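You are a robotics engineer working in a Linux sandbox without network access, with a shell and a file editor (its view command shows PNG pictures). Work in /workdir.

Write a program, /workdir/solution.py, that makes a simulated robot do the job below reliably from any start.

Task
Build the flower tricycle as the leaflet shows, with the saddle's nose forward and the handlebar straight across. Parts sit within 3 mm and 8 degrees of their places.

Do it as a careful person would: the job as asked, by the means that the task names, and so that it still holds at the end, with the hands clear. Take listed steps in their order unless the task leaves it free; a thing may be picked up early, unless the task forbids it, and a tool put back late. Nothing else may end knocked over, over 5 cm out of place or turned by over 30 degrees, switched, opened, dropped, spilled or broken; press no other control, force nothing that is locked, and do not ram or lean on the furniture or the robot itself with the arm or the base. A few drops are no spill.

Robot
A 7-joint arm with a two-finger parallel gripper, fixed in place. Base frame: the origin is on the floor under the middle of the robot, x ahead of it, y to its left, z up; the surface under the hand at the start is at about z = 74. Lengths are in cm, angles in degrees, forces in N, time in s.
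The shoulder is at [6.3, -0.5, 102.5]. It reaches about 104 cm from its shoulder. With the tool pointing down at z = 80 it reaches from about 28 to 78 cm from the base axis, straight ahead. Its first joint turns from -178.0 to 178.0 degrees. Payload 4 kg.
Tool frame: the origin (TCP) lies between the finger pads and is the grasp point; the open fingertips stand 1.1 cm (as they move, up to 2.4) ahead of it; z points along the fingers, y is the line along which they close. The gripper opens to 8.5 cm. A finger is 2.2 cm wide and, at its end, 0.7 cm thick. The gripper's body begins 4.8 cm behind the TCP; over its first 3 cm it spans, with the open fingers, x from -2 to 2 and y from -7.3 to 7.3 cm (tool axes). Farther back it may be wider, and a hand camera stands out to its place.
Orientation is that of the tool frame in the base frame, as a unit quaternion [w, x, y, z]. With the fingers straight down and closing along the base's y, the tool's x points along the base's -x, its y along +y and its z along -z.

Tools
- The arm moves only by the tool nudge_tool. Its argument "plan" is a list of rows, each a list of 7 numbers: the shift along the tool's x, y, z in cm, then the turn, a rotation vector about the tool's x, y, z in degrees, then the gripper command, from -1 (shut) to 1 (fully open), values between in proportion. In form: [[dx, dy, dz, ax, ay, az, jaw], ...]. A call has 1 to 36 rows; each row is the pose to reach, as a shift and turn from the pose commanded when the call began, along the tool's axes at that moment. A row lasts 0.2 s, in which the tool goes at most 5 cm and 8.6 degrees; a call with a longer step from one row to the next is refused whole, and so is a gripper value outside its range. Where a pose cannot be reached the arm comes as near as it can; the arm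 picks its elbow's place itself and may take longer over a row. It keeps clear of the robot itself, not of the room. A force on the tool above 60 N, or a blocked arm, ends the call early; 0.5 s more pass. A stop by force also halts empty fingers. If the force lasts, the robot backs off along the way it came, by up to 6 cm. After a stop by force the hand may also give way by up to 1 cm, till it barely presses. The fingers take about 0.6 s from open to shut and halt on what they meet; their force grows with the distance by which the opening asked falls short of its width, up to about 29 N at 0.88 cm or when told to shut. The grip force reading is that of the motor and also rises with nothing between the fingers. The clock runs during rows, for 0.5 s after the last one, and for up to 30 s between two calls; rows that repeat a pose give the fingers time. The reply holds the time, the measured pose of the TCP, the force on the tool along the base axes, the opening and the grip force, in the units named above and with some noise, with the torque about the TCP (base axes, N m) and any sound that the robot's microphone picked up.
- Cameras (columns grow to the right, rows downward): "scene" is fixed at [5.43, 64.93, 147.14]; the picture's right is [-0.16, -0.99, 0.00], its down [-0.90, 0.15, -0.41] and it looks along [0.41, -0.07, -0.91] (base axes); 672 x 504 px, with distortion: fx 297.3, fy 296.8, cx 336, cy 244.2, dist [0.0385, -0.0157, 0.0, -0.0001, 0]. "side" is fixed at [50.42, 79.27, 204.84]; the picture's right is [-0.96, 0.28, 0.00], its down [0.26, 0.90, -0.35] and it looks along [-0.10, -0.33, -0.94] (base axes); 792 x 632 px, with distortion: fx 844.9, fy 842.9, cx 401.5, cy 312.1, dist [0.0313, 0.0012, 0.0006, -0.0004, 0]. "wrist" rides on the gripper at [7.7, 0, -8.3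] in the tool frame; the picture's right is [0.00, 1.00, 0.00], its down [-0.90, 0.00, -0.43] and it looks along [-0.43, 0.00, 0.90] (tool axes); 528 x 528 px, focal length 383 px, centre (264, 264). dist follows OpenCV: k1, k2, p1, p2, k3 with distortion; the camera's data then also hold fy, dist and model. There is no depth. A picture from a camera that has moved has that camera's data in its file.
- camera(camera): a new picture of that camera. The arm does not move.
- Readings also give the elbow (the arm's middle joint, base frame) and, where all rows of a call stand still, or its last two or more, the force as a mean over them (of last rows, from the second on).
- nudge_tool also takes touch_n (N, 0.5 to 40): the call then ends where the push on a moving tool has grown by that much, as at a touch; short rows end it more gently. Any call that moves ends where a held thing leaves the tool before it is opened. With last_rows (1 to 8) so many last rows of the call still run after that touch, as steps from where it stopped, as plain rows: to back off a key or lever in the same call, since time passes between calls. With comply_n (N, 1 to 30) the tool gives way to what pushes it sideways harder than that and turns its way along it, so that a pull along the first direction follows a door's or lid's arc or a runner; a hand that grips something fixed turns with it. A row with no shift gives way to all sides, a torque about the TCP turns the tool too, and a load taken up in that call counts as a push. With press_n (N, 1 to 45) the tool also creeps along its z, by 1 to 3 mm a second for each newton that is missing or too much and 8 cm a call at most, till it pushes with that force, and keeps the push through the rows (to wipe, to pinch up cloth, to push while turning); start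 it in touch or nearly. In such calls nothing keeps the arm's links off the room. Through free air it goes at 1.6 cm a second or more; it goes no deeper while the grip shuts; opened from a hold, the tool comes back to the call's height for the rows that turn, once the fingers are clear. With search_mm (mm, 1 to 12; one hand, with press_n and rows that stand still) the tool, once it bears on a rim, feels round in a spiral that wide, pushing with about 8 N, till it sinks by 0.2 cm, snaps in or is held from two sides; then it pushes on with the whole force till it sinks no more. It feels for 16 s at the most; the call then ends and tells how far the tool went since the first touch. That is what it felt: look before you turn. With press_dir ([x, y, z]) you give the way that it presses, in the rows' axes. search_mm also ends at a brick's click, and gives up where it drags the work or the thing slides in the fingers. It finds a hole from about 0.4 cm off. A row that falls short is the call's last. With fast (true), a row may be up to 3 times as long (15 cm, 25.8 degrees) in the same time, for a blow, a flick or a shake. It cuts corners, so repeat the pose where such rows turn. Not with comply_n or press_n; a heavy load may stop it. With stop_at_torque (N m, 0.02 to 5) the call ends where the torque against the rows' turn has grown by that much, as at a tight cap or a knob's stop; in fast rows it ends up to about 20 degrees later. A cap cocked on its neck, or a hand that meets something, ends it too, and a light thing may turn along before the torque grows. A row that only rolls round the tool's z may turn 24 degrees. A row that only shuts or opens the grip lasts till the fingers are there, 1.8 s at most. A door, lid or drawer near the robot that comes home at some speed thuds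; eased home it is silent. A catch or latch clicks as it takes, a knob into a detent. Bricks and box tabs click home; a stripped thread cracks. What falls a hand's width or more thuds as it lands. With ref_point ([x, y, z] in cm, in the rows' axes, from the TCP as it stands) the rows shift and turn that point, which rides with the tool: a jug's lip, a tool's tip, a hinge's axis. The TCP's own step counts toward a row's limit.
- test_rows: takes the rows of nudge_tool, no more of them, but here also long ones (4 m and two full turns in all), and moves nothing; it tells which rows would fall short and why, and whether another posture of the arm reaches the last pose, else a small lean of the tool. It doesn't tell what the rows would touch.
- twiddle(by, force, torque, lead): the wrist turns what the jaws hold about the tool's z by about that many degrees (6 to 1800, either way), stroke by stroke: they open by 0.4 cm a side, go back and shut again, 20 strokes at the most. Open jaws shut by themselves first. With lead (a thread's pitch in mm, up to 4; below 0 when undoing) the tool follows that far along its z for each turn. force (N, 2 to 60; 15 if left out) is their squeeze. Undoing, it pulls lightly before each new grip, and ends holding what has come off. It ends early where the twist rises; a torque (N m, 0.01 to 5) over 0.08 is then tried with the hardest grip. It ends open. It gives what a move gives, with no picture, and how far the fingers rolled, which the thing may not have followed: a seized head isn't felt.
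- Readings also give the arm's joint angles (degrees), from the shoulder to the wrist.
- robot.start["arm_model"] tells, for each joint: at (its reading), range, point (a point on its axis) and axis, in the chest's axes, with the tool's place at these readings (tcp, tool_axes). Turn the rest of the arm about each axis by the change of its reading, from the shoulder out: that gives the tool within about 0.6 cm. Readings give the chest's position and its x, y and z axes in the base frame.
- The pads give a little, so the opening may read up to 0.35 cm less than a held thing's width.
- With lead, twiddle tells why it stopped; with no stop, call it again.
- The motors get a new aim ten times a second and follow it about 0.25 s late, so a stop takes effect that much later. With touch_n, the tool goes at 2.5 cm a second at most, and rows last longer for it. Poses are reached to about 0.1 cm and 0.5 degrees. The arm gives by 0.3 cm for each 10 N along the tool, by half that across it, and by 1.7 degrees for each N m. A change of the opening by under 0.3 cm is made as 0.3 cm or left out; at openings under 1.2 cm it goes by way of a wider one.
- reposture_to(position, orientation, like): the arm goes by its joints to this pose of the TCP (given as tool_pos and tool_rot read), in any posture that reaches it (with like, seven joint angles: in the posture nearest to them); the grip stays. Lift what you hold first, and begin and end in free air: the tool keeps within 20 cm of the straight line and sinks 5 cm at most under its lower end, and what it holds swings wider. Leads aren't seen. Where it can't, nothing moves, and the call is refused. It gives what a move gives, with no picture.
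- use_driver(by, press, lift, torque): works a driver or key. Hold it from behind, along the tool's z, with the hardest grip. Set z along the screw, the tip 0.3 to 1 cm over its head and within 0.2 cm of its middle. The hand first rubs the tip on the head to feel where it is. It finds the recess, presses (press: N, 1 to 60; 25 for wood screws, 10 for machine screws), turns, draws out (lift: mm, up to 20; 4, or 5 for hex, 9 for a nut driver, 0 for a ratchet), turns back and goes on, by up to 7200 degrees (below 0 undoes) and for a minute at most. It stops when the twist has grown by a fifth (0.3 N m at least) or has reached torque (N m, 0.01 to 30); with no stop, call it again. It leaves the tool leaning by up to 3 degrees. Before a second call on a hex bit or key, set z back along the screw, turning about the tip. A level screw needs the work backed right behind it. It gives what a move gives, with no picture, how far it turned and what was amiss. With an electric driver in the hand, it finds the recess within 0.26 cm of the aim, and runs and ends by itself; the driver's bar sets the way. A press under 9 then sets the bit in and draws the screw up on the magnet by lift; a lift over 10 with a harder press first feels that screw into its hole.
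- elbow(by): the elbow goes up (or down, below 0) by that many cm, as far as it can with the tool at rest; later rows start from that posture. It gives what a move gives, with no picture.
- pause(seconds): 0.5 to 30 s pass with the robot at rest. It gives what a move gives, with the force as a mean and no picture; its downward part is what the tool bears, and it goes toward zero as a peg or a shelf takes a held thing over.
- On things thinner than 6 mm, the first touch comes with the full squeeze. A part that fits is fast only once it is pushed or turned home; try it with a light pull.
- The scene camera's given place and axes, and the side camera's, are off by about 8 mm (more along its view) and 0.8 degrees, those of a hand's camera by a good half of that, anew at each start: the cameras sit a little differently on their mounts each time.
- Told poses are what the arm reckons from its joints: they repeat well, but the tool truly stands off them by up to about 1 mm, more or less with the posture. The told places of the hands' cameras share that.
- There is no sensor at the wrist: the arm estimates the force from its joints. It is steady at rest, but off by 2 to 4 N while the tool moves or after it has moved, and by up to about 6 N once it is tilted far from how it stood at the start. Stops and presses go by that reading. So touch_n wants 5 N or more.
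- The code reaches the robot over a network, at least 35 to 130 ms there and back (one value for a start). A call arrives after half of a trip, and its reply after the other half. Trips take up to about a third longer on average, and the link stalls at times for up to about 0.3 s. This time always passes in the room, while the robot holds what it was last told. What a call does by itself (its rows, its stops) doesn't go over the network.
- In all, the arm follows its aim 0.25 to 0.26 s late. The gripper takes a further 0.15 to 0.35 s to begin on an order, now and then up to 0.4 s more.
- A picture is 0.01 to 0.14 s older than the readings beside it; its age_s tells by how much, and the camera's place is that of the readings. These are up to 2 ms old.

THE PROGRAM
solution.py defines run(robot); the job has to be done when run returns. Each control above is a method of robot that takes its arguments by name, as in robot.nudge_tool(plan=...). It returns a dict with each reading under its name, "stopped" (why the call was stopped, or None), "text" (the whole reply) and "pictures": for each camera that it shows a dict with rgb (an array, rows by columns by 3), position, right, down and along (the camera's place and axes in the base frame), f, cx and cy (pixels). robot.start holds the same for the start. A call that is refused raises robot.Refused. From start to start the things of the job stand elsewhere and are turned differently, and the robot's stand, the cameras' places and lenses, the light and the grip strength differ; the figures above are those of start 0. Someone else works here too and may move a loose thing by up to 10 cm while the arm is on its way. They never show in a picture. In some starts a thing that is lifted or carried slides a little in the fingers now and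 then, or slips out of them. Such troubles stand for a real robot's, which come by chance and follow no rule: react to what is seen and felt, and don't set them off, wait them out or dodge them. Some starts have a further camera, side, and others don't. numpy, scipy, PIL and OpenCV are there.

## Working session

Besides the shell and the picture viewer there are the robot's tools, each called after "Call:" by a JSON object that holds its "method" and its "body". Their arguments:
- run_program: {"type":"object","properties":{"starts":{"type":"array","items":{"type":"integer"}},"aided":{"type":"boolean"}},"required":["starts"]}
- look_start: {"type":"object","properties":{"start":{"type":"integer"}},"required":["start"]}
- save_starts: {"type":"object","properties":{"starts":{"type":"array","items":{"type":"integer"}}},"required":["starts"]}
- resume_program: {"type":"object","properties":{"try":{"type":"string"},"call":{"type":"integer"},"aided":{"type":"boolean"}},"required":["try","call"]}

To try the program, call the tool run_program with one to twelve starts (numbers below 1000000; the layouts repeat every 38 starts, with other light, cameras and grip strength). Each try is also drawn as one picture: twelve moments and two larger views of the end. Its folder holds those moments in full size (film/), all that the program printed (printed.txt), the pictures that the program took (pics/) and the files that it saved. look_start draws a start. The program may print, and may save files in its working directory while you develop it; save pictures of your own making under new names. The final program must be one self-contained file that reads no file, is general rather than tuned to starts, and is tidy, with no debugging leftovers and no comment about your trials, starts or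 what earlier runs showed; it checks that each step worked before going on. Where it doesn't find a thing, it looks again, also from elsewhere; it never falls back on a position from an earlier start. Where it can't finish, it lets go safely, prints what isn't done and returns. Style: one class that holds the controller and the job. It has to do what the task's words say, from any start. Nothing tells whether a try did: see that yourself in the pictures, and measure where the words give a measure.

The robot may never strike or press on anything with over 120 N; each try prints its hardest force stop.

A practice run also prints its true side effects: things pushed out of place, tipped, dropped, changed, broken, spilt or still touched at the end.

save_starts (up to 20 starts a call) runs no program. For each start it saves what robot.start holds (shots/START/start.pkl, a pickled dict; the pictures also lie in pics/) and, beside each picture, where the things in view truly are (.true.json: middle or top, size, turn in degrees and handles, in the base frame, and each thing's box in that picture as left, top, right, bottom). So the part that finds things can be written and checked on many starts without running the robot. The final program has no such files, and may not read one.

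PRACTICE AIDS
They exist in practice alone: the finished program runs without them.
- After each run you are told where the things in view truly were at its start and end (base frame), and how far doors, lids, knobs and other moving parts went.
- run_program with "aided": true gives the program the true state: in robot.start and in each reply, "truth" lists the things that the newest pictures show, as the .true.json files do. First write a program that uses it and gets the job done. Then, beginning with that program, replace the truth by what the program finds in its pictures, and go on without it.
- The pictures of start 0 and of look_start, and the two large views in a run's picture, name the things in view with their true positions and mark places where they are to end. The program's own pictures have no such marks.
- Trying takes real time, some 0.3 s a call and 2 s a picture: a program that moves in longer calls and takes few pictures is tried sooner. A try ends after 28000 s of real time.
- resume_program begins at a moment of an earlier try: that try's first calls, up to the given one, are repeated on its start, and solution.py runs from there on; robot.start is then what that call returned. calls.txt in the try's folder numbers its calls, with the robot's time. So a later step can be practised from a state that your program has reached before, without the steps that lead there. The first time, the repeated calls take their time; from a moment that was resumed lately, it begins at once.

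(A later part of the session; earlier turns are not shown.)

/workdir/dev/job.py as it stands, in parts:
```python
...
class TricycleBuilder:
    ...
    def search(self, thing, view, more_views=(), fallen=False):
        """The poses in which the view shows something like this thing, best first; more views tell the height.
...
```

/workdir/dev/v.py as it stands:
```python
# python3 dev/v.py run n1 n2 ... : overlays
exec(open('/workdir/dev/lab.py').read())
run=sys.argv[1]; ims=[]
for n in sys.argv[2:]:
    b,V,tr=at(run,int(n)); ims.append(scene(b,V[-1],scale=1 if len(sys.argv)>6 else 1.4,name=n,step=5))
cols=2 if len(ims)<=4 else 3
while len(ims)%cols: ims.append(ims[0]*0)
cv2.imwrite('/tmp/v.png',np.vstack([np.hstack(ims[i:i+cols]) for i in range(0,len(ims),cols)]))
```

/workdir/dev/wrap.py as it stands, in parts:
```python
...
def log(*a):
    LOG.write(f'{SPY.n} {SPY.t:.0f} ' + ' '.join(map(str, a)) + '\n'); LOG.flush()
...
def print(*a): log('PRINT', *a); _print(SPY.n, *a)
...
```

Call:
{"method": "run_program", "body": {"starts": [36,4,5,15,7,31], "aided": true}}

```text
start 36: the program ran to its end; ended at 2305 s after 692 calls; force stops 0; side effects: tc wheel near on the floor; picture: runs/021_start36/film.png
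truly, at the start (base frame, cm): tricycle frame middle [40.8, 37.2, 80.5], turned 136.0 degrees; coiled paper wheel middle [22.6, 54.7, 79.1], turned -58.0 degrees; coiled paper wheel middle [28.1, 58.1, 79.1], turned -58.0 degrees; coiled paper wheel middle [33.5, 61.8, 79.1], turned -58.0 degrees; red linchpin middle [33.8, 15.7, 74.8], turned 39.0 degrees; orange paper rose middle [61.5, 5.0, 76.2], turned -51.0 degrees; red linchpin middle [74.6, 21.9, 74.8], turned 64.0 degrees; orange paper rose middle [87.2, 29.6, 76.2], turned 67.0 degrees; black saddle middle [62.7, 31.4, 75.2], turned -141.0 degrees; gold handlebar middle [76.1, 14.1, 77.5], turned -47.0 degrees; blue-headed axle middle [51.0, 10.8, 76.1], turned -77.0 degrees; woven flower holder middle [59.2, -3.6, 75.7], turned -150.0 degrees; axle rest middle [50.5, 10.6, 75.1], turned -77.0 degrees; pin block middle [68.6, 16.3, 75.2], turned -47.0 degrees; leaflet middle [60.4, 64.3, 87.3], turned -50.0 degrees
truly, at the end (base frame, cm): tricycle frame middle [40.8, 37.2, 80.5], turned 136.0 degrees; coiled paper wheel middle [-19.5, 69.4, 1.6], turned -17.0 degrees; coiled paper wheel middle [51.0, 35.0, 80.1], turned -44.0 degrees; coiled paper wheel middle [43.4, 27.2, 80.1], turned 136.0 degrees; red linchpin middle [42.0, 25.6, 80.9], turned 0.0 degrees; orange paper rose middle [61.5, 5.0, 76.2], turned -51.0 degrees; red linchpin middle [5.2, 64.3, 74.8], turned -64.0 degrees; orange paper rose middle [87.2, 29.6, 76.2], turned 67.0 degrees; black saddle middle [62.7, 31.4, 75.2], turned -141.0 degrees; gold handlebar middle [76.1, 14.1, 77.5], turned -47.0 degrees; blue-headed axle middle [51.0, 10.8, 76.1], turned -77.0 degrees; woven flower holder middle [59.2, -3.6, 75.7], turned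 -150.0 degrees; wheel stand middle [28.0, 58.3, 75.0], turned -58.0 degrees
32 left rear wheel: the wheel left the fingers
173 left rear wheel: the wheel left the fingers
259 right rear wheel: the wheel left the fingers
346 left linchpin: the pin left the fingers
360 left linchpin: the pin lies otherwise than planned for
371 left linchpin: the pin lies otherwise than planned for
382 left linchpin: the pin lies otherwise than planned for
393 left linchpin: the pin lies otherwise than planned for
493 right linchpin: the pin lies otherwise than planned for
504 right linchpin: the pin lies otherwise than planned for
517 right linchpin: the pin lies otherwise than planned for
529 right linchpin: the pin lies otherwise than planned for
540 right linchpin: the pin lies otherwise than planned for
560 right linchpin: the fingers did not close on the pin
587 right linchpin: the pin left the fingers
601 right linchpin: the pin lies otherwise than planned for
612 right linchpin: the pin lies otherwise than planned for
623 right linchpin: the pin lies otherwise than planned for
634 right linchpin: the pin lies otherwise than planned for
645 right linchpin: the pin lies otherwise than planned for
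656 right linchpin: the pin lies otherwise than planned for
667 right linchpin: the pin lies otherwise than planned for
692 Not done: right linchpin, front wheel, front axle, flower holder, left rose, right rose, saddle, handlebar

start 4: the program ran to its end; ended at 1285 s after 353 calls; force stops 0; side effects: none; picture: runs/021_start4/film.png
truly, at the start (base frame, cm): tricycle frame middle [26.0, 33.4, 80.5], turned 140.0 degrees; coiled paper wheel middle [12.2, 50.6, 79.1], turned -26.0 degrees; coiled paper wheel middle [15.1, 56.4, 79.1], turned -26.0 degrees; coiled paper wheel middle [17.7, 62.4, 79.1], turned -26.0 degrees; red linchpin middle [41.1, 44.1, 74.8], turned -89.0 degrees; orange paper rose middle [66.0, 10.0, 76.2], turned -29.0 degrees; red linchpin middle [48.4, 15.7, 74.8], turned 168.0 degrees; orange paper rose middle [56.4, 3.7, 76.2], turned 129.0 degrees; black saddle middle [71.5, 20.3, 75.2], turned 18.0 degrees; gold handlebar middle [61.5, 22.2, 77.5], turned -45.0 degrees; blue-headed axle middle [36.1, 15.3, 76.1], turned -11.0 degrees; woven flower holder middle [43.2, 9.2, 75.7], turned 142.0 degrees; axle rest middle [36.0, 14.7, 75.1], turned -11.0 degrees; pin block middle [53.9, 24.2, 75.2], turned -45.0 degrees
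truly, at the end (base frame, cm): tricycle frame middle [26.0, 33.4, 80.5], turned 140.0 degrees; coiled paper wheel middle [36.2, 32.0, 80.1], turned -40.0 degrees; coiled paper wheel middle [27.9, 42.2, 76.6], turned 14.0 degrees; coiled paper wheel middle [29.3, 23.6, 80.1], turned -40.0 degrees; red linchpin middle [32.4, 39.5, 74.8], turned 82.0 degrees; orange paper rose middle [66.0, 10.0, 76.2], turned -29.0 degrees; red linchpin middle [27.9, 22.0, 80.9], turned -80.0 degrees; orange paper rose middle [56.4, 3.7, 76.2], turned 129.0 degrees; black saddle middle [71.5, 20.3, 75.2], turned 18.0 degrees; gold handlebar middle [61.5, 22.2, 77.5], turned -45.0 degrees; blue-headed axle middle [36.1, 15.3, 76.1], turned -11.0 degrees; woven flower holder middle [43.2, 9.2, 75.7], turned 142.0 degrees; leaflet middle [48.4, 56.3, 87.3], turned -46.0 degrees; wheel stand middle [15.0, 56.4, 75.0], turned -26.0 degrees; axle rest middle [36.0, 14.7, 75.1], turned -11.0 degrees; pin block middle [53.9, 24.2, 75.2], turned -45.0 degrees
59 right rear wheel: the wheel left the fingers
100 left linchpin: the pin lies otherwise than planned for
122 left linchpin: the pin left the fingers
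136 left linchpin: the pin lies otherwise than planned for
218 right linchpin: the pin lies out of reach
227 right linchpin: the pin lies out of reach
236 right linchpin: the pin lies out of reach
245 right linchpin: the pin lies out of reach
254 right linchpin: the pin lies out of reach
263 right linchpin: the pin lies out of reach
272 right linchpin: the pin lies out of reach
281 right linchpin: the pin lies out of reach
290 right linchpin: the pin lies out of reach
299 right linchpin: the pin lies out of reach
308 right linchpin: the pin lies out of reach
317 right linchpin: the pin lies out of reach
326 right linchpin: the pin lies out of reach
335 right linchpin: the pin lies out of reach
344 right linchpin: the pin lies out of reach
353 right linchpin: the pin lies out of reach
353 Not done: right linchpin, front wheel, front axle, flower holder, left rose, right rose, saddle, handlebar

start 5: the program ran to its end; ended at 1786 s after 489 calls; force stops 0; side effects: tc linch on the floor; picture: runs/021_start5/film.png
truly, at the start (base frame, cm): tricycle frame middle [41.5, 42.0, 80.5], turned -62.0 degrees; coiled paper wheel middle [17.7, 60.4, 79.1], turned -57.0 degrees; coiled paper wheel middle [23.2, 63.9, 79.1], turned -57.0 degrees; coiled paper wheel middle [28.5, 67.7, 79.1], turned -57.0 degrees; red linchpin middle [34.6, 24.5, 74.8], turned 25.0 degrees; orange paper rose middle [66.8, 34.0, 76.2], turned 163.0 degrees; red linchpin middle [45.0, 13.9, 74.8], turned 86.0 degrees; orange paper rose middle [54.7, 27.7, 76.2], turned 39.0 degrees; black saddle middle [65.1, 7.0, 75.2], turned 53.0 degrees; gold handlebar middle [71.6, 18.9, 77.5], turned -45.0 degrees; blue-headed axle middle [52.8, 14.3, 76.1], turned -60.0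 degrees; woven flower holder middle [57.4, 5.0, 75.7], turned -64.0 degrees; axle rest middle [52.3, 14.0, 75.1], turned -60.0 degrees; pin block middle [64.0, 20.9, 75.2], turned -45.0 degrees
truly, at the end (base frame, cm): tricycle frame middle [46.7, 43.2, 80.5], turned -76.0 degrees; coiled paper wheel middle [49.8, 53.1, 80.1], turned -76.0 degrees; coiled paper wheel middle [39.2, 50.4, 80.1], turned 104.0 degrees; coiled paper wheel middle [28.5, 67.7, 79.1], turned -57.0 degrees; red linchpin middle [51.8, 53.6, 80.9], turned 39.0 degrees; orange paper rose middle [66.8, 34.0, 76.2], turned 163.0 degrees; red linchpin middle [103.4, 40.3, 0.8], turned 136.0 degrees; orange paper rose middle [54.7, 27.7, 76.2], turned 39.0 degrees; black saddle middle [65.1, 7.0, 75.2], turned 53.0 degrees; gold handlebar middle [71.6, 18.9, 77.5], turned -45.0 degrees; blue-headed axle middle [52.8, 14.3, 76.1], turned -60.0 degrees; woven flower holder middle [57.4, 5.0, 75.7], turned -64.0 degrees; small enamel tin middle [30.2, 102.7, 77.6], turned -59.0 degrees; wheel stand middle [23.1, 64.1, 75.0], turned -57.0 degrees; leaflet middle [54.1, 67.6, 87.3], turned -50.0 degrees
68 right rear wheel: the frame or the grip is not as planned for
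72 right rear wheel: the hand did not get where it was sent (None)
76 right rear wheel: the hand did not get where it was sent (None)
80 right rear wheel: the hand did not get where it was sent (None)
84 right rear wheel: the hand did not get where it was sent (None)
89 right rear wheel: the hand has no room at the seat
102 right rear wheel: the frame is not where it was
107 right rear wheel: the hand has no room at the seat
110 right rear wheel: the hand did not get where it was sent (None)
156 left linchpin: the pin left the fingers
214 left linchpin: the pin left the fingers
268 left linchpin: the hand has no room at the seat
354 right linchpin: the pin lies out of reach
363 right linchpin: the pin lies out of reach
372 right linchpin: the pin lies out of reach
381 right linchpin: the pin lies out of reach
390 right linchpin: the pin lies out of reach
399 right linchpin: the pin lies out of reach
408 right linchpin: the pin lies out of reach
417 right linchpin: the pin lies out of reach
426 right linchpin: the pin lies out of reach
435 right linchpin: the pin lies out of reach
444 right linchpin: the pin lies out of reach
453 right linchpin: the pin lies out of reach
462 right linchpin: the pin lies out of reach
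471 right linchpin: the pin lies out of reach
480 right linchpin: the pin lies out of reach
489 right linchpin: the pin lies out of reach
489 Not done: right linchpin, front wheel, front axle, flower holder, left rose, right rose, saddle, handlebar

start 15: the program ran to its end; ended at 952 s after 484 calls; force stops 0; side effects: none; picture: runs/021_start15/film.png
truly, at the start (base frame, cm): tricycle frame middle [44.6, -1.5, 80.5], turned -89.0 degrees; coiled paper wheel middle [36.8, 24.7, 79.1], turned -103.0 degrees; coiled paper wheel middle [43.2, 23.3, 79.1], turned -103.0 degrees; coiled paper wheel middle [49.6, 22.1, 79.1], turned -103.0 degrees; red linchpin middle [32.7, 2.0, 74.8], turned 39.0 degrees; orange paper rose middle [59.4, 7.7, 76.2], turned 9.0 degrees; red linchpin middle [36.3, -30.4, 74.8], turned 44.0 degrees; orange paper rose middle [27.3, -28.8, 76.2], turned 65.0 degrees; black saddle middle [57.8, -48.0, 75.2], turned -70.0 degrees; gold handlebar middle [53.1, -37.3, 77.5], turned -97.0 degrees; blue-headed axle middle [34.7, -21.2, 76.1], turned -86.0 degrees; woven flower holder middle [32.6, -43.2, 75.7], turned -164.0 degrees; axle rest middle [34.1, -21.2, 75.1], turned -86.0 degrees; pin block middle [49.9, -30.0, 75.2], turned -97.0 degrees; leaflet middle [79.4, 4.8, 87.3], turned -89.0 degrees; wheel stand middle [43.2, 23.4, 75.0], turned -103.0 degrees
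truly, at the end (base frame, cm): tricycle frame middle [44.7, -1.6, 80.5], turned -89.0 degrees; coiled paper wheel middle [50.0, 7.3, 80.1], turned 91.0 degrees; coiled paper wheel middle [44.9, -10.3, 79.9], turned 91.0 degrees; coiled paper wheel middle [39.0, 7.1, 80.1], turned 91.0 degrees; red linchpin middle [36.9, 7.2, 80.9], turned -174.0 degrees; orange paper rose middle [42.5, 7.1, 85.5], turned -52.0 degrees; red linchpin middle [52.1, 7.4, 80.9], turned -14.0 degrees; orange paper rose middle [46.4, 7.2, 85.5], turned 83.0 degrees; black saddle middle [44.6, 0.3, 84.7], turned -89.0 degrees; gold handlebar middle [44.7, -4.4, 88.1], turned 91.0 degrees; blue-headed axle middle [43.8, -10.3, 79.9], turned 91.0 degrees; woven flower holder middle [44.5, 7.2, 83.6], turned -89.0 degrees; axle rest middle [34.1, -21.2, 75.1], turned -86.0 degrees; wheel stand middle [43.2, 23.4, 75.0], turned -103.0 degrees; pin block middle [49.9, -30.0, 75.2], turned -97.0 degrees; leaflet middle [79.4, 4.8, 87.3], turned -89.0 degrees
75 left linchpin: the pin is not where it was
236 front axle: the axle left the fingers
302 flower holder: the holder left the fingers
444 saddle: the saddle did not go in
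484 The tricycle is built.

start 7: the program ran to its end; ended at 2871 s after 890 calls; force stops 0; side effects: tc wheel far on the floor; picture: runs/021_start7/film.png
truly, at the start (base frame, cm): tricycle frame middle [34.0, 46.8, 80.5], turned 52.0 degrees; coiled paper wheel middle [8.7, 53.4, 79.1], turned -58.0 degrees; coiled paper wheel middle [14.2, 56.8, 79.1], turned -58.0 degrees; coiled paper wheel middle [19.5, 60.6, 79.1], turned -58.0 degrees; red linchpin middle [59.7, 9.1, 74.8], turned -118.0 degrees; orange paper rose middle [65.1, 24.7, 76.2], turned -50.0 degrees; red linchpin middle [50.4, 2.6, 74.8], turned 90.0 degrees; orange paper rose middle [70.6, 12.0, 76.2], turned 178.0 degrees; black saddle middle [62.5, 18.2, 75.2], turned -12.0 degrees; gold handlebar middle [59.6, 28.9, 77.5], turned -48.0 degrees; blue-headed axle middle [45.1, 20.0, 76.1], turned -62.0 degrees; woven flower holder middle [49.2, 13.6, 75.7], turned -37.0 degrees; axle rest middle [44.6, 19.7, 75.1], turned -62.0 degrees; pin block middle [52.1, 31.2, 75.2], turned -48.0 degrees
truly, at the end (base frame, cm): tricycle frame middle [33.9, 47.1, 80.5], turned 53.0 degrees; coiled paper wheel middle [33.0, 36.8, 80.1], turned -127.0 degrees; coiled paper wheel middle [18.0, 121.7, 1.6], turned -64.0 degrees; coiled paper wheel middle [24.2, 43.4, 80.1], turned 53.0 degrees; red linchpin middle [22.6, 44.8, 80.9], turned -160.0 degrees; orange paper rose middle [65.1, 24.7, 76.2], turned -50.0 degrees; red linchpin middle [34.6, 35.4, 80.9], turned -128.0 degrees; orange paper rose middle [70.6, 12.0, 76.2], turned 178.0 degrees; black saddle middle [62.5, 18.2, 75.2], turned -12.0 degrees; gold handlebar middle [59.6, 28.9, 77.5], turned -48.0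 degrees; blue-headed axle middle [45.1, 20.0, 76.1], turned -62.0 degrees; woven flower holder middle [49.2, 13.6, 75.7], turned -37.0 degrees
35 left rear wheel: the wheel left the fingers
59 left rear wheel: the wheel left the fingers
108 right rear wheel: the wheel left the fingers
207 right linchpin: the pin left the fingers
319 front wheel: no wheel was found
357 front wheel: no wheel was found
395 front wheel: no wheel was found
433 front wheel: no wheel was found
471 front wheel: no wheel was found
509 front wheel: no wheel was found
547 front wheel: no wheel was found
585 front wheel: no wheel was found
623 front wheel: no wheel was found
661 front wheel: no wheel was found
699 front wheel: no wheel was found
737 front wheel: no wheel was found
775 front wheel: no wheel was found
813 front wheel: no wheel was found
851 front wheel: no wheel was found
889 front wheel: no wheel was found
889 Not done: front wheel, front axle, flower holder, left rose, right rose, saddle, handlebar

start 31: the program ran to its end; ended at 2091 s after 1030 calls; force stops 0; side effects: tc linch on the floor; picture: runs/021_start31/film.png
truly, at the start (base frame, cm): tricycle frame middle [44.9, 49.5, 80.5], turned -44.0 degrees; coiled paper wheel middle [13.8, 56.4, 79.1], turned -63.0 degrees; coiled paper wheel middle [19.6, 59.4, 79.1], turned -63.0 degrees; coiled paper wheel middle [25.2, 62.6, 79.1], turned -63.0 degrees; red linchpin middle [38.7, 26.8, 74.8], turned -157.0 degrees; orange paper rose middle [76.7, 36.8, 76.2], turned 116.0 degrees; red linchpin middle [46.5, 30.8, 74.8], turned 116.0 degrees; orange paper rose middle [75.6, 7.1, 76.2], turned 112.0 degrees; black saddle middle [55.2, 34.4, 75.2], turned 178.0 degrees; gold handlebar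 middle [78.4, 25.0, 77.5], turned -45.0 degrees; blue-headed axle middle [56.0, 19.9, 76.1], turned -68.0 degrees; woven flower holder middle [62.6, 11.9, 75.7], turned 120.0 degrees; axle rest middle [55.5, 19.7, 75.1], turned -68.0 degrees; pin block middle [70.7, 26.9, 75.2], turned -45.0 degrees
truly, at the end (base frame, cm): tricycle frame middle [41.2, 47.6, 80.5], turned -35.0 degrees; coiled paper wheel middle [30.8, 48.1, 80.1], turned 145.0 degrees; coiled paper wheel middle [37.1, 57.1, 80.1], turned -35.0 degrees; coiled paper wheel middle [53.8, 23.3, 78.5], turned 150.0 degrees; red linchpin middle [132.6, 25.2, 0.8], turned -67.0 degrees; orange paper rose middle [76.7, 36.8, 76.2], turned 116.0 degrees; red linchpin middle [38.3, 58.9, 80.9], turned 11.0 degrees; orange paper rose middle [75.6, 7.1, 76.2], turned 112.0 degrees; black saddle middle [55.3, 34.4, 75.2], turned 177.0 degrees; gold handlebar middle [78.4, 25.0, 77.5], turned -45.0 degrees; blue-headed axle middle [56.1, 19.8, 76.1], turned -68.0 degrees; woven flower holder middle [62.6, 11.9, 75.7], turned 120.0 degrees
67 right rear wheel: the wheel left the fingers
91 right rear wheel: the wheel left the fingers
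130 left linchpin: the pin lies otherwise than planned for
151 left linchpin: the pin left the fingers
202 left linchpin: the fingers did not close on the pin
431 right linchpin: no pin was found
470 right linchpin: no pin was found
510 right linchpin: no pin was found
550 right linchpin: no pin was found
590 right linchpin: no pin was found
630 right linchpin: no pin was found
670 right linchpin: no pin was found
710 right linchpin: no pin was found
750 right linchpin: no pin was found
790 right linchpin: no pin was found
830 right linchpin: no pin was found
870 right linchpin: no pin was found
910 right linchpin: no pin was found
949 right linchpin: no pin was found
989 right linchpin: no pin was found
1028 right linchpin: no pin was found
1028 Not done: right linchpin, front wheel, front axle, flower holder, left rose, right rose, saddle, handlebar
```

```bash
cd /workdir; for s in 36 4 5 15 7 31; do echo == $s; grep -E "DROP|left the tool" -A40 runs/021_start$s/log.txt | grep -E "DROP|left the tool|EXAMINED" | sed 's/  */ /g; s/F\[.*\] heard/heard/' | awk '/EXAMINED/{if(p)print; p=0; next}{print; p=1}' | cut -c1-130; done; sh dev/L 021_start5 55 112
```

```text
== 36
30 124 DROP wheel [41.3,20.07,99.65]
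44 156 EXAMINED wheel [38.21,23.01,78.53] err [0.01,0.01,0.03] tilt 90/90 settled True cpu 15
173 859 rep 0 [6.34,63.73,100.28] heard: thud stopped: the held thing left the tool
185 888 EXAMINED wheel LOST settled False cpu 35
259 1122 nud 9 [55.92,40.11,92.29] e[-0.04,0.03,4.13] F[0.5,2.0,1.2] w 0.56 0.0 heard: thud stopped in row 6: the held thing left 
274 1163 EXAMINED wheel LOST settled True cpu 3
344 1346 DROP pin [37.15,40.07,99.54]
358 1379 EXAMINED pin [10.02,45.58,75.76] err [-0.08,0.38,1.25] tilt 0/90 settled True cpu 5
585 1976 DROP pin [4.09,64.46,99.66]
599 2009 EXAMINED pin [-6.18,67.2,76.96] err [-1.05,1.13,2.08] tilt 105/90 settled False cpu 6
== 4
57 157 DROP wheel [30.07,47.0,99.99]
71 188 EXAMINED wheel [27.87,42.22,76.65] err [-0.03,0.02,0.05] tilt 155/154 settled False cpu 44
120 315 DROP pin [46.73,29.49,97.03]
134 341 EXAMINED pin [35.09,38.55,74.83] err [0.89,-0.11,0.03] tilt 90/90 settled True cpu 6
== 5
154 527 DROP pin [47.46,27.49,96.47]
168 554 EXAMINED pin LOST settled False cpu 0
212 629 DROP pin [38.9,28.6,96.51]
226 654 EXAMINED pin [24.03,58.35,74.8] err [-1.62,-0.59,0.0] tilt 90/90 settled True cpu 1
== 15
234 491 DROP axle [32.13,-15.44,97.79]
248 518 EXAMINED axle [33.88,-17.26,75.03] err [0.1,0.0,0.03] tilt 83/84 settled True cpu 1
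300 640 DROP holder [43.64,-28.83,97.73]
314 666 EXAMINED holder [43.51,-28.98,76.32] err [0.11,-0.08,-0.08] tilt 0/0 settled True cpu 2
== 7
33 129 DROP wheel [19.28,52.21,102.59]
47 159 EXAMINED wheel [17.69,51.62,78.47] err [-0.01,0.02,-0.03] tilt 90/90 settled True cpu 40
57 220 DROP wheel [18.7,47.7,102.05]
71 251 EXAMINED wheel [13.98,41.78,78.46] err [-0.02,-0.02,-0.04] tilt 90/90 settled True cpu 15
106 368 DROP wheel [35.61,36.2,102.47]
122 407 EXAMINED wheel LOST settled True cpu 18
205 584 DROP pin [44.42,37.17,97.34]
219 618 EXAMINED pin [41.13,50.4,76.18] err [0.01,0.01,-0.02] tilt 90/90 settled True cpu 6
== 31
65 207 DROP wheel [19.24,49.23,100.1]
79 238 EXAMINED wheel [26.38,54.0,78.49] err [-0.02,0.0,-0.01] tilt 90/90 settled True cpu 13
89 299 DROP wheel [26.73,42.39,102.54]
103 328 EXAMINED wheel [29.06,40.71,78.47] err [-0.04,0.01,-0.03] tilt 90/90 settled True cpu 7
149 438 DROP pin [42.54,42.4,97.86]
163 468 EXAMINED pin LOST settled False cpu 0
55 nud 5 [22.14,65.6,85.31] F[-1.0,-1.2,-1.3] w 1.41 34.4 
56 nud 5 [22.17,65.48,100.64] F[0.0,0.7,-1.5] w 1.41 34.9 
57 rep 0 [24.63,47.13,100.0] F[-1.2,0.7,-0.7] w 1.41 34.2 [72 34 0 69 7 84 44]
58 locate frame 1 moved [0.04,0.03,-0.01,-0.01,-0.19,0.03] err [0.0,0.06,0.01] tilt 0/0
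58 grip wheel [0.0,-0.06,0.0,-1.22,-0.0,0.27] err [-0.34,0.56,2.26] tilt 91/90
59 nud 9 [24.76,47.2,84.02] F[-1.2,1.3,-0.2] w 1.41 34.7 
60 locate frame 2 moved [0.0,0.01,0.01,0.05,0.03,0.05] err [0.0,0.07,0.01] tilt 0/0
60 grip wheel [-0.01,-0.01,-0.0,0.08,-0.03,0.09] err [-0.75,1.48,1.63] tilt 90/89
61 nud 3 [26.48,48.2,81.05] F[-2.5,-0.2,1.5] w 1.41 34.0 
62 locate frame 3 moved [-0.0,-0.0,0.0,-0.04,0.03,0.0] err [-0.0,0.07,0.01] tilt 0/0
62 grip wheel [-0.0,-0.01,-0.0,0.06,0.0,0.09] err [-0.84,1.45,1.66] tilt 90/89
63 nud 2 [26.48,48.19,81.05] F[-2.2,0.0,1.2] w 1.41 34.5 
64 nud 9 {'touch_n': 8} [28.2,49.16,81.05] F[-5.5,-0.3,2.2] w 1.41 34.3 
65 locate frame 1 moved [0.07,0.13,-0.01,-0.16,-0.05,0.04] err [-0.33,-0.2,0.01] tilt 0/0
65 grip wheel [0.01,0.02,0.0,-0.2,0.03,-0.27] err [-0.71,1.45,1.67] tilt 90/89
66 nud 12 {'touch_n': 8} [30.99,50.69,81.05] F[-5.7,-0.6,2.8] w 1.41 34.6 
67 locate frame 1 moved [3.03,0.32,-0.01,-0.17,-0.3,-11.12] err [0.7,-0.68,-0.0] tilt 0/0
67 grip wheel [0.0,0.0,0.0,-0.03,-0.01,-0.03] err [-0.71,1.48,1.67] tilt 90/89
68 nud 8 [26.18,48.13,81.04] F[0.7,0.0,2.3] w 1.41 34.3 
68 PRINT right rear wheel: the frame or the grip is not as planned for
68 PLAN right rear wheel to table cost 4.2 w 1.46 7 8 cpu 41
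69 nud 5 [26.28,48.12,98.37] F[-2.7,-0.5,-1.7] w 1.41 34.7 
70 rep 0 [20.83,41.46,100.62] F[0.0,0.8,-0.4] w 1.41 33.8 [ 65 25 -5 83 -1 79 143]
71 grip wheel [0.01,-0.01,0.0,-0.11,-0.0,0.31] err [0.15,0.1,2.46] tilt 90/89
72 nud 7 [20.79,41.55,83.93] F[-4.9,-7.5,33.8] w 1.41 34.8 
72 PRINT right rear wheel: the hand did not get where it was sent (None)
72 PLAN right rear wheel to table cost 4.2 w 1.46 7 8 cpu 40
73 nud 5 [20.9,41.38,99.1] F[-1.6,-0.8,-3.2] w 1.41 35.3 
74 rep 0 [20.88,41.46,100.75] F[-1.3,-1.8,-3.2] w 1.41 34.4 [ 66 25 -4 82 -2 80 144]
75 grip wheel [0.0,-0.0,0.0,0.45,-0.03,-0.17] err [-0.32,-0.32,1.65] tilt 89/89
76 nud 7 [20.77,41.51,83.16] F[-4.3,-4.0,18.5] w 1.41 34.7 
76 PRINT right rear wheel: the hand did not get where it was sent (None)
76 PLAN right rear wheel to table cost 4.2 w 1.46 7 7 cpu 42
77 nud 6 [20.96,41.61,99.94] F[-1.1,-0.4,-1.9] w 1.41 35.1 
78 rep 0 [20.85,41.44,100.68] F[-1.2,-0.5,-2.3] w 1.41 34.4 [ 65 25 -4 83 -2 79 144]
79 grip wheel [-0.01,-0.0,-0.0,0.13,0.04,0.0] err [-0.43,-0.26,1.42] tilt 90/89
80 nud 7 [20.79,41.39,83.02] F[-2.5,-4.2,16.0] w 1.41 35.2 
80 PRINT right rear wheel: the hand did not get where it was sent (None)
80 PLAN right rear wheel to table cost 4.2 w 1.46 7 7 cpu 41
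81 nud 6 [20.89,41.44,99.98] F[-0.8,-0.8,-2.3] w 1.41 34.0 
82 rep 0 [20.9,41.47,100.73] F[-1.0,-0.9,-2.6] w 1.41 34.4 [ 64 25 -5 83 -2 79 144]
83 grip wheel [0.0,0.01,0.0,0.17,-0.01,-0.21] err [-0.51,-0.36,1.35] tilt 90/89
84 nud 7 [20.83,41.42,82.95] F[-1.8,-5.1,16.2] w 1.41 34.2 
84 PRINT right rear wheel: the hand did not get where it was sent (None)
84 PLAN right rear wheel to right rear wheel cost 5.3 w 1.46 7 -23 cpu 0
85 nud 6 [20.91,41.42,100.1] F[-0.1,-1.1,-1.3] w 1.41 34.6 
86 rep 0 [29.24,50.49,99.98] F[-1.7,-1.3,-0.9] w 1.41 34.9 [68 42 0 54 5 91 38]
87 locate frame 1 moved [-0.81,0.59,0.01,0.33,0.3,3.04] err [-0.01,0.01,0.01] tilt 0/0
87 grip wheel [0.0,0.0,-0.0,0.11,-0.0,-0.09] err [-0.36,0.99,1.03] tilt 90/89
88 nud 9 [28.01,50.24,84.9] F[-2.4,0.2,0.5] w 1.41 34.3 
89 locate frame 2 moved [-0.01,0.01,0.02,0.1,0.07,0.06] err [-0.02,0.01,0.02] tilt 0/0
89 grip wheel [0.0,-0.01,0.0,0.15,-0.07,0.12] err [-0.47,1.15,0.82] tilt 90/90
89 PRINT right rear wheel: the hand has no room at the seat
89 PLAN right rear wheel to right rear wheel cost 9.1 w 1.46 7 53 cpu 0
90 nud 5 [28.0,50.12,99.32] F[-0.4,0.2,-2.2] w 1.41 34.3 
91 rep 0 [29.39,46.27,101.23] F[1.7,2.0,-0.5] w 1.41 34.1 [ 59 20 20 101 -51 57 98]
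92 locate frame 1 moved [0.0,-0.08,-0.01,-0.05,0.07,-0.01] err [-0.02,-0.07,0.01] tilt 0/0
92 grip wheel [-0.0,0.01,-0.0,-0.1,0.08,-0.05] err [-0.0,-0.03,1.45] tilt 90/90
93 nud 9 [29.4,46.2,86.77] F[3.3,0.6,-2.6] w 1.41 34.0 
94 locate frame 2 moved [0.01,-0.02,-0.0,-0.18,0.01,-0.05] err [-0.01,-0.08,0.0] tilt 0/0
94 grip wheel [0.0,-0.01,-0.0,0.13,0.0,0.09] err [0.11,-0.48,1.36] tilt 90/90
95 nud 3 [31.35,46.94,83.74] F[1.5,-0.3,-1.2] w 1.41 34.3 
96 locate frame 3 moved [-0.02,0.02,0.01,-0.02,0.05,-0.11] err [-0.03,-0.07,0.01] tilt 0/0
96 grip wheel [0.0,-0.0,0.0,0.05,-0.07,0.01] err [0.14,-0.43,1.33] tilt 90/90
97 nud 2 [31.34,46.93,83.75] F[1.5,-0.3,-1.1] w 1.41 34.4 
98 nud 8 {'touch_n': 8} [33.22,47.68,83.71] F[-1.0,0.5,-2.6] w 1.41 34.3 
99 locate frame 1 moved [-0.09,-0.18,-0.0,0.08,-0.18,-1.69] err [-0.82,-0.35,0.01] tilt 0/0
99 grip wheel [-0.0,0.01,-0.0,-0.14,0.05,-0.1] err [0.14,-0.4,1.4] tilt 90/89
100 nud 12 {'touch_n': 8} [36.04,48.75,83.63] F[-0.5,-0.8,-0.7] w 1.41 34.2 
102 nud 8 [30.91,46.83,83.7] F[5.7,2.2,-0.2] w 1.41 34.9 
102 PRINT right rear wheel: the frame is not where it was
103 nud 5 [30.94,46.78,101.15] F[4.5,0.5,-1.9] w 1.41 32.9 
104 rep 0 [37.05,36.39,107.58] F[-0.7,1.3,-1.9] w 1.41 33.7 [ 54 5 2 102 4 45 -9]
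105 PLAN right rear wheel to right rear wheel cost 6.1 w 1.46 7 -23 cpu 0
106 rep 0 [31.66,51.91,99.97] F[-0.9,-0.1,-1.4] w 1.41 33.4 [65 46 -3 46 7 96 37]
107 locate frame 1 moved [0.01,-0.02,-0.02,0.0,-0.14,-0.03] err [-0.01,-0.03,0.01] tilt 0/0
107 grip wheel [-0.0,-0.01,-0.0,-0.29,-0.0,-0.56] err [-0.48,1.82,1.65] tilt 90/89
107 PRINT right rear wheel: the hand has no room at the seat
107 PLAN right rear wheel to table cost 4.2 w 1.46 7 7 cpu 39
108 rep 0 [22.81,46.92,100.66] F[-0.5,0.9,-0.6] w 1.41 34.0 [64 28 -3 78 -6 75 87]
109 grip wheel [0.0,0.01,0.0,-0.17,-0.01,0.07] err [-1.16,0.62,2.18] tilt 90/89
110 nud 7 [22.41,47.37,83.49] F[-6.3,1.1,20.2] w 1.41 33.7 
110 PRINT right rear wheel: the hand did not get where it was sent (None)
110 PLAN right rear wheel to table cost 4.2 w 1.46 7 7 cpu 40
111 nud 5 [22.81,47.06,99.51] F[-0.3,0.6,-0.7] w 1.41 33.8 
112 rep 0 [22.84,46.91,100.76] F[-1.8,0.9,-1.4] w 1.41 33.6 [65 28 -2 78 -7 75 87]
```

```bash
cd /workdir; rm -f /tmp/v.png; python3 dev/v.py 021_start5 58 62; cat dev/t15.py
```

```text
# replays measure_grip over all carries of the given runs; prints old and new errors
exec(open('/workdir/dev/lab.py').read())
def E(b,p,v,tr):
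    T=v.tool@p.grip; c=apply(T,p.body.middle); L=[t for t in tr if NAMES.get(t['name'])==p.kind]
    if not L: return None
    t=min(L,key=lambda t:np.linalg.norm(c-t['centre'])); return np.r_[v.tool[:3,:3].T@(c-t['centre']),angle(T[:3,2],Z)-t['tilt']]
kinds=sys.argv[1].split(',')
for run in sys.argv[2:]:
    S=states(run); cur=None
    for st in S:
        if st['held'] is None: cur=None; continue
        if kinds!=['all'] and st['things'][st['held']]['kind'] not in kinds: continue
        b=restore(st,run); p=b.held; v=b.view_from(*shot(st))
        if p.kind=='holder': p.width=4.1
        if p.kind=='rose': p.width=3.45
        if cur is None or cur[0]!=st['held']: V=[]; print(run,p.kind)
        else: p.grip,p.first_grip=cur[1:]
        V=(V if len(V)<3 else [])+[v]; e0=E(b,p,v,st['truth']); old=p.grip; b.measure_grip(V); e1=E(b,p,v,st['truth']); cur=(st['held'],p.grip,p.first_grip)
        if e0 is not None: print('  ',st['n'],e0.round(2),'->',e1.round(2),'rot',difference(p.body,p.grip,old)[3:].round(1))
```

View /tmp/v.png

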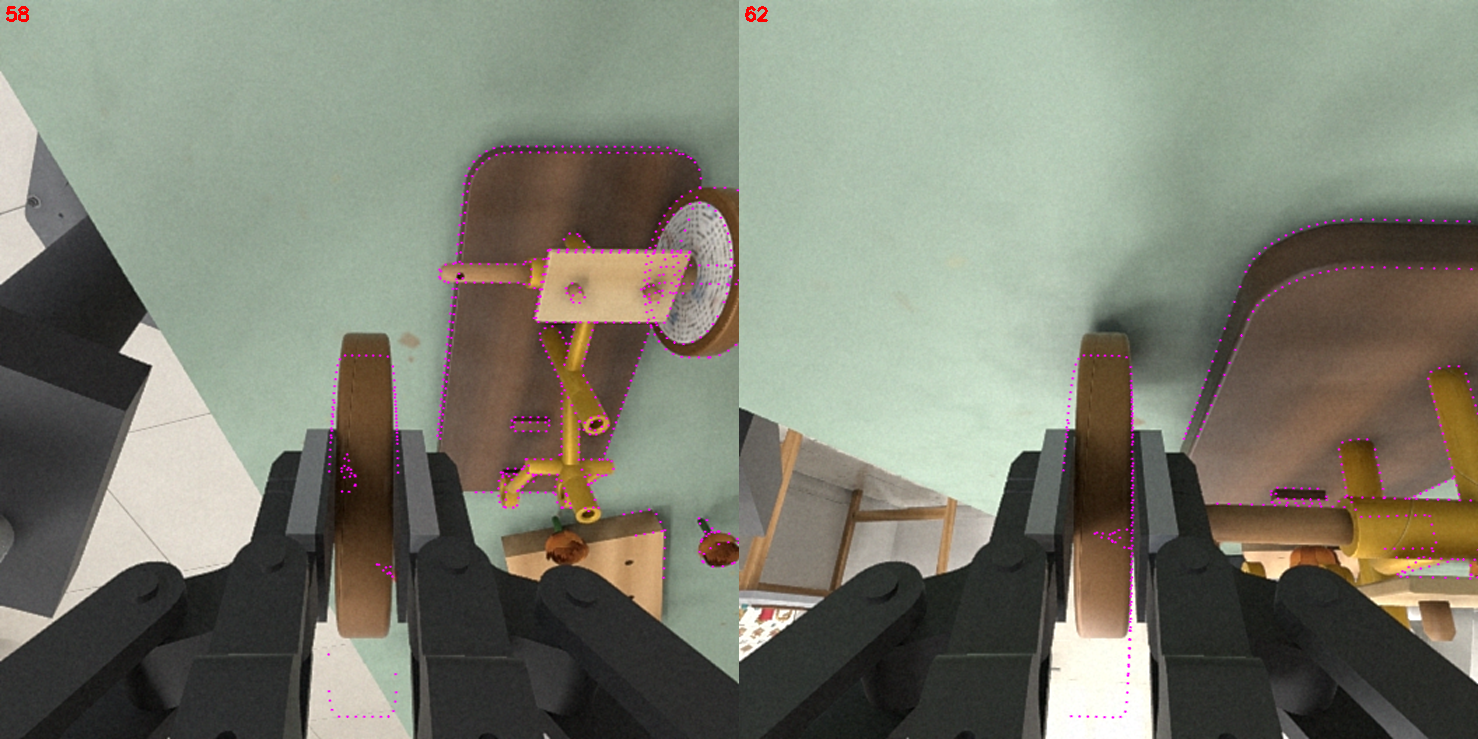

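```bash
cd /workdir; python3 - <<'E'
import glob,re,json,numpy as np
for f in sorted(glob.glob('runs/01[3-9]*/log.txt')+glob.glob('runs/02*/log.txt')):
    out=[]; n=0; t0=None; prev=''
    for l in open(f):
        w=l.split()
        if len(w)<3 or not w[0].isdigit(): continue
        if 'PLAN' in l and 'NONE' not in l: n+=1; prev=l
        m=re.search(r' w ([\d.]+) ([\d.]+)',l)
        if m and w[2]=='nud' and w[3]=='3' and float(m[2])>8 and t0 is None: t0=int(w[1])
        if m and float(m[2])<2 and 'left the tool' not in l: t0=None
        if w[2]=='grip':
            d=np.array(json.loads(w[4])); e=np.array(json.loads(w[6])) if len(w)>6 else np.zeros(3)
            if np.linalg.norm(d[:3])>0.35 or abs(d[4])>5 or np.linalg.norm(e)>0.6: 
                s=f"{w[0]}:{w[3]} t{int(w[1])-(t0 or 0)} d({d[0]:.1f},{d[2]:.1f},{d[4]:.0f}) e{np.linalg.norm(e):.1f}"
                if not(out and np.linalg.norm(d[:3])<0.35 and abs(d[4])<5 and w[3] in out[-1]): out.append(s)
        if 'left the tool' in l: out.append(f"{w[0]}:OUT {prev.split()[3:5]} t{int(w[1])-(t0 or 0)}"); t0=None
    print(f.split('/')[1],n,'plans |',' | '.join(out))
E
```

```text
013_start11 17 plans | 31:wheel t6 d(0.2,1.6,-10) e0.1 | 36:wheel t11 d(0.2,0.3,12) e0.1 | 175:wheel t12 d(-0.1,0.4,-2) e0.1 | 195:axle t6 d(-0.1,0.8,-10) e0.2
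013_start18 20 plans | 205:wheel t5 d(0.1,-0.7,-4) e0.1 | 216:wheel t34 d(-0.3,1.9,-10) e0.1 | 306:OUT ['right', 'rose'] t8 | 366:saddle t7 d(-0.1,-0.0,-5) e0.2
014_start11 1 plans | 
015_start11 8 plans | 175:wheel t7 d(-0.1,0.7,-1) e0.1
016_start11 9 plans | 223:holder t7 d(-0.5,0.5,-4) e0.5 | 262:holder t52 d(-0.1,0.5,2) e0.4 | 282:OUT ['left', 'rose'] t2 | 324:rose t44 d(-0.8,1.3,23) e1.7
017_start0 24 plans | 31:wheel t10 d(0.1,1.3,-3) e0.3 | 105:pin t7 d(0.5,0.1,-3) e0.2 | 125:pin t17 d(0.6,-0.0,-5) e0.2 | 239:wheel t11 d(0.2,0.7,2) e0.0
017_start28 15 plans | 
017_start33 23 plans | 56:wheel t7 d(0.1,0.4,0) e0.1 | 304:rose t40 d(-0.2,-0.1,-6) e0.3 | 320:OUT ['right', 'rose'] t7
019_start1 16 plans | 156:pin t7 d(0.6,0.1,-3) e0.3
019_start13 8 plans | 192:OUT ['front', 'wheel'] t3
019_start14 16 plans | 133:OUT ['right', 'linchpin'] t9 | 148:pin t6 d(0.5,0.0,-2) e0.2
019_start19 17 plans | 308:saddle t6 d(0.0,-0.2,6) e0.1
019_start2 17 plans | 137:pin t26 d(0.2,-0.3,-2) e0.2 | 170:pin t11 d(0.4,0.1,-2) e0.1
019_start33 16 plans | 
020_start13 12 plans | 
021_start15 21 plans | 99:pin t10 d(0.4,0.1,-2) e0.3 | 165:pin t8 d(0.5,0.1,-3) e0.3
021_start31 10 plans | 116:wheel t12 d(-0.9,-0.4,-1) e0.1
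021_start36 35 plans | 157:wheel t43 d(-0.4,1.6,0) e0.2 | 173:OUT ['left', 'rear'] t41 | 259:OUT ['right', 'rear'] t9 | 320:wheel t3 d(0.0,0.6,-0) e0.2 | 431:pin t7 d(0.7,0.1,-2) e0.3
021_start4 9 plans | 82:wheel t7 d(-0.1,1.4,-2) e0.2
021_start5 17 plans | 58:wheel t6 d(0.0,0.0,-0) e2.4 | 268:pin t12 d(0.5,0.2,-2) e0.2
021_start7 11 plans | 
```

```bash
cd /workdir; ls; ls dev; wc -l dev/*.py; ls runs | tail -20
```

```text
data
dev
pics
runs
shots
solution.py
start0
L
S
base.py
base2.py
boot.py
cal.py
cal_fing.py
cal_fing2.py
cal_frame.py
cal_holder.py
cal_parts.py
cal_strip.py
cal_strip2.py
e1.py
e2.py
ed.py
geo.py
geo_old.py
job.py
kin.py
lab.py
label.py
label2.py
make.sh
models.py
mont.py
palette.py
plan.py
resume.py
t1.py
t10.py
t11.py
t12.py
t13.py
t14.py
t15.py
t16.py
t2.py
t3.py
t4.py
t5.py
t6.py
t7.py
t8.py
t8b.py
t9.py
train.py
v.py
vision.py
wrap.py
wrap_r.py
z.py
    91 dev/base.py
    46 dev/base2.py
    13 dev/boot.py
    74 dev/cal.py
    18 dev/cal_fing.py
    43 dev/cal_fing2.py
    40 dev/cal_frame.py
    32 dev/cal_holder.py
    79 dev/cal_parts.py
    15 dev/cal_strip.py
    16 dev/cal_strip2.py
    17 dev/e1.py
    33 dev/e2.py
    11 dev/ed.py
   216 dev/geo.py
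   206 dev/geo_old.py
   983 dev/job.py
   119 dev/kin.py
    69 dev/lab.py
    37 dev/label.py
    14 dev/label2.py
   247 dev/models.py
    14 dev/mont.py
    25 dev/palette.py
   125 dev/plan.py
    11 dev/resume.py
     7 dev/t1.py
    14 dev/t10.py
    10 dev/t11.py
     8 dev/t12.py
     5 dev/t13.py
    12 dev/t14.py
    19 dev/t15.py
    13 dev/t16.py
     9 dev/t2.py
     7 dev/t3.py
     2 dev/t4.py
    31 dev/t5.py
    38 dev/t6.py
    17 dev/t7.py
    12 dev/t8.py
    14 dev/t8b.py
    10 dev/t9.py
    34 dev/train.py
     8 dev/v.py
   296 dev/vision.py
    89 dev/wrap.py
    77 dev/wrap_r.py
     9 dev/z.py
  3335 total
015_start11
016_start11
017_start0
017_start28
017_start33
018_start0
018_start33
019_start1
019_start13
019_start14
019_start19
019_start2
019_start33
020_start13
021_start15
021_start31
021_start36
021_start4
021_start5
021_start7
```

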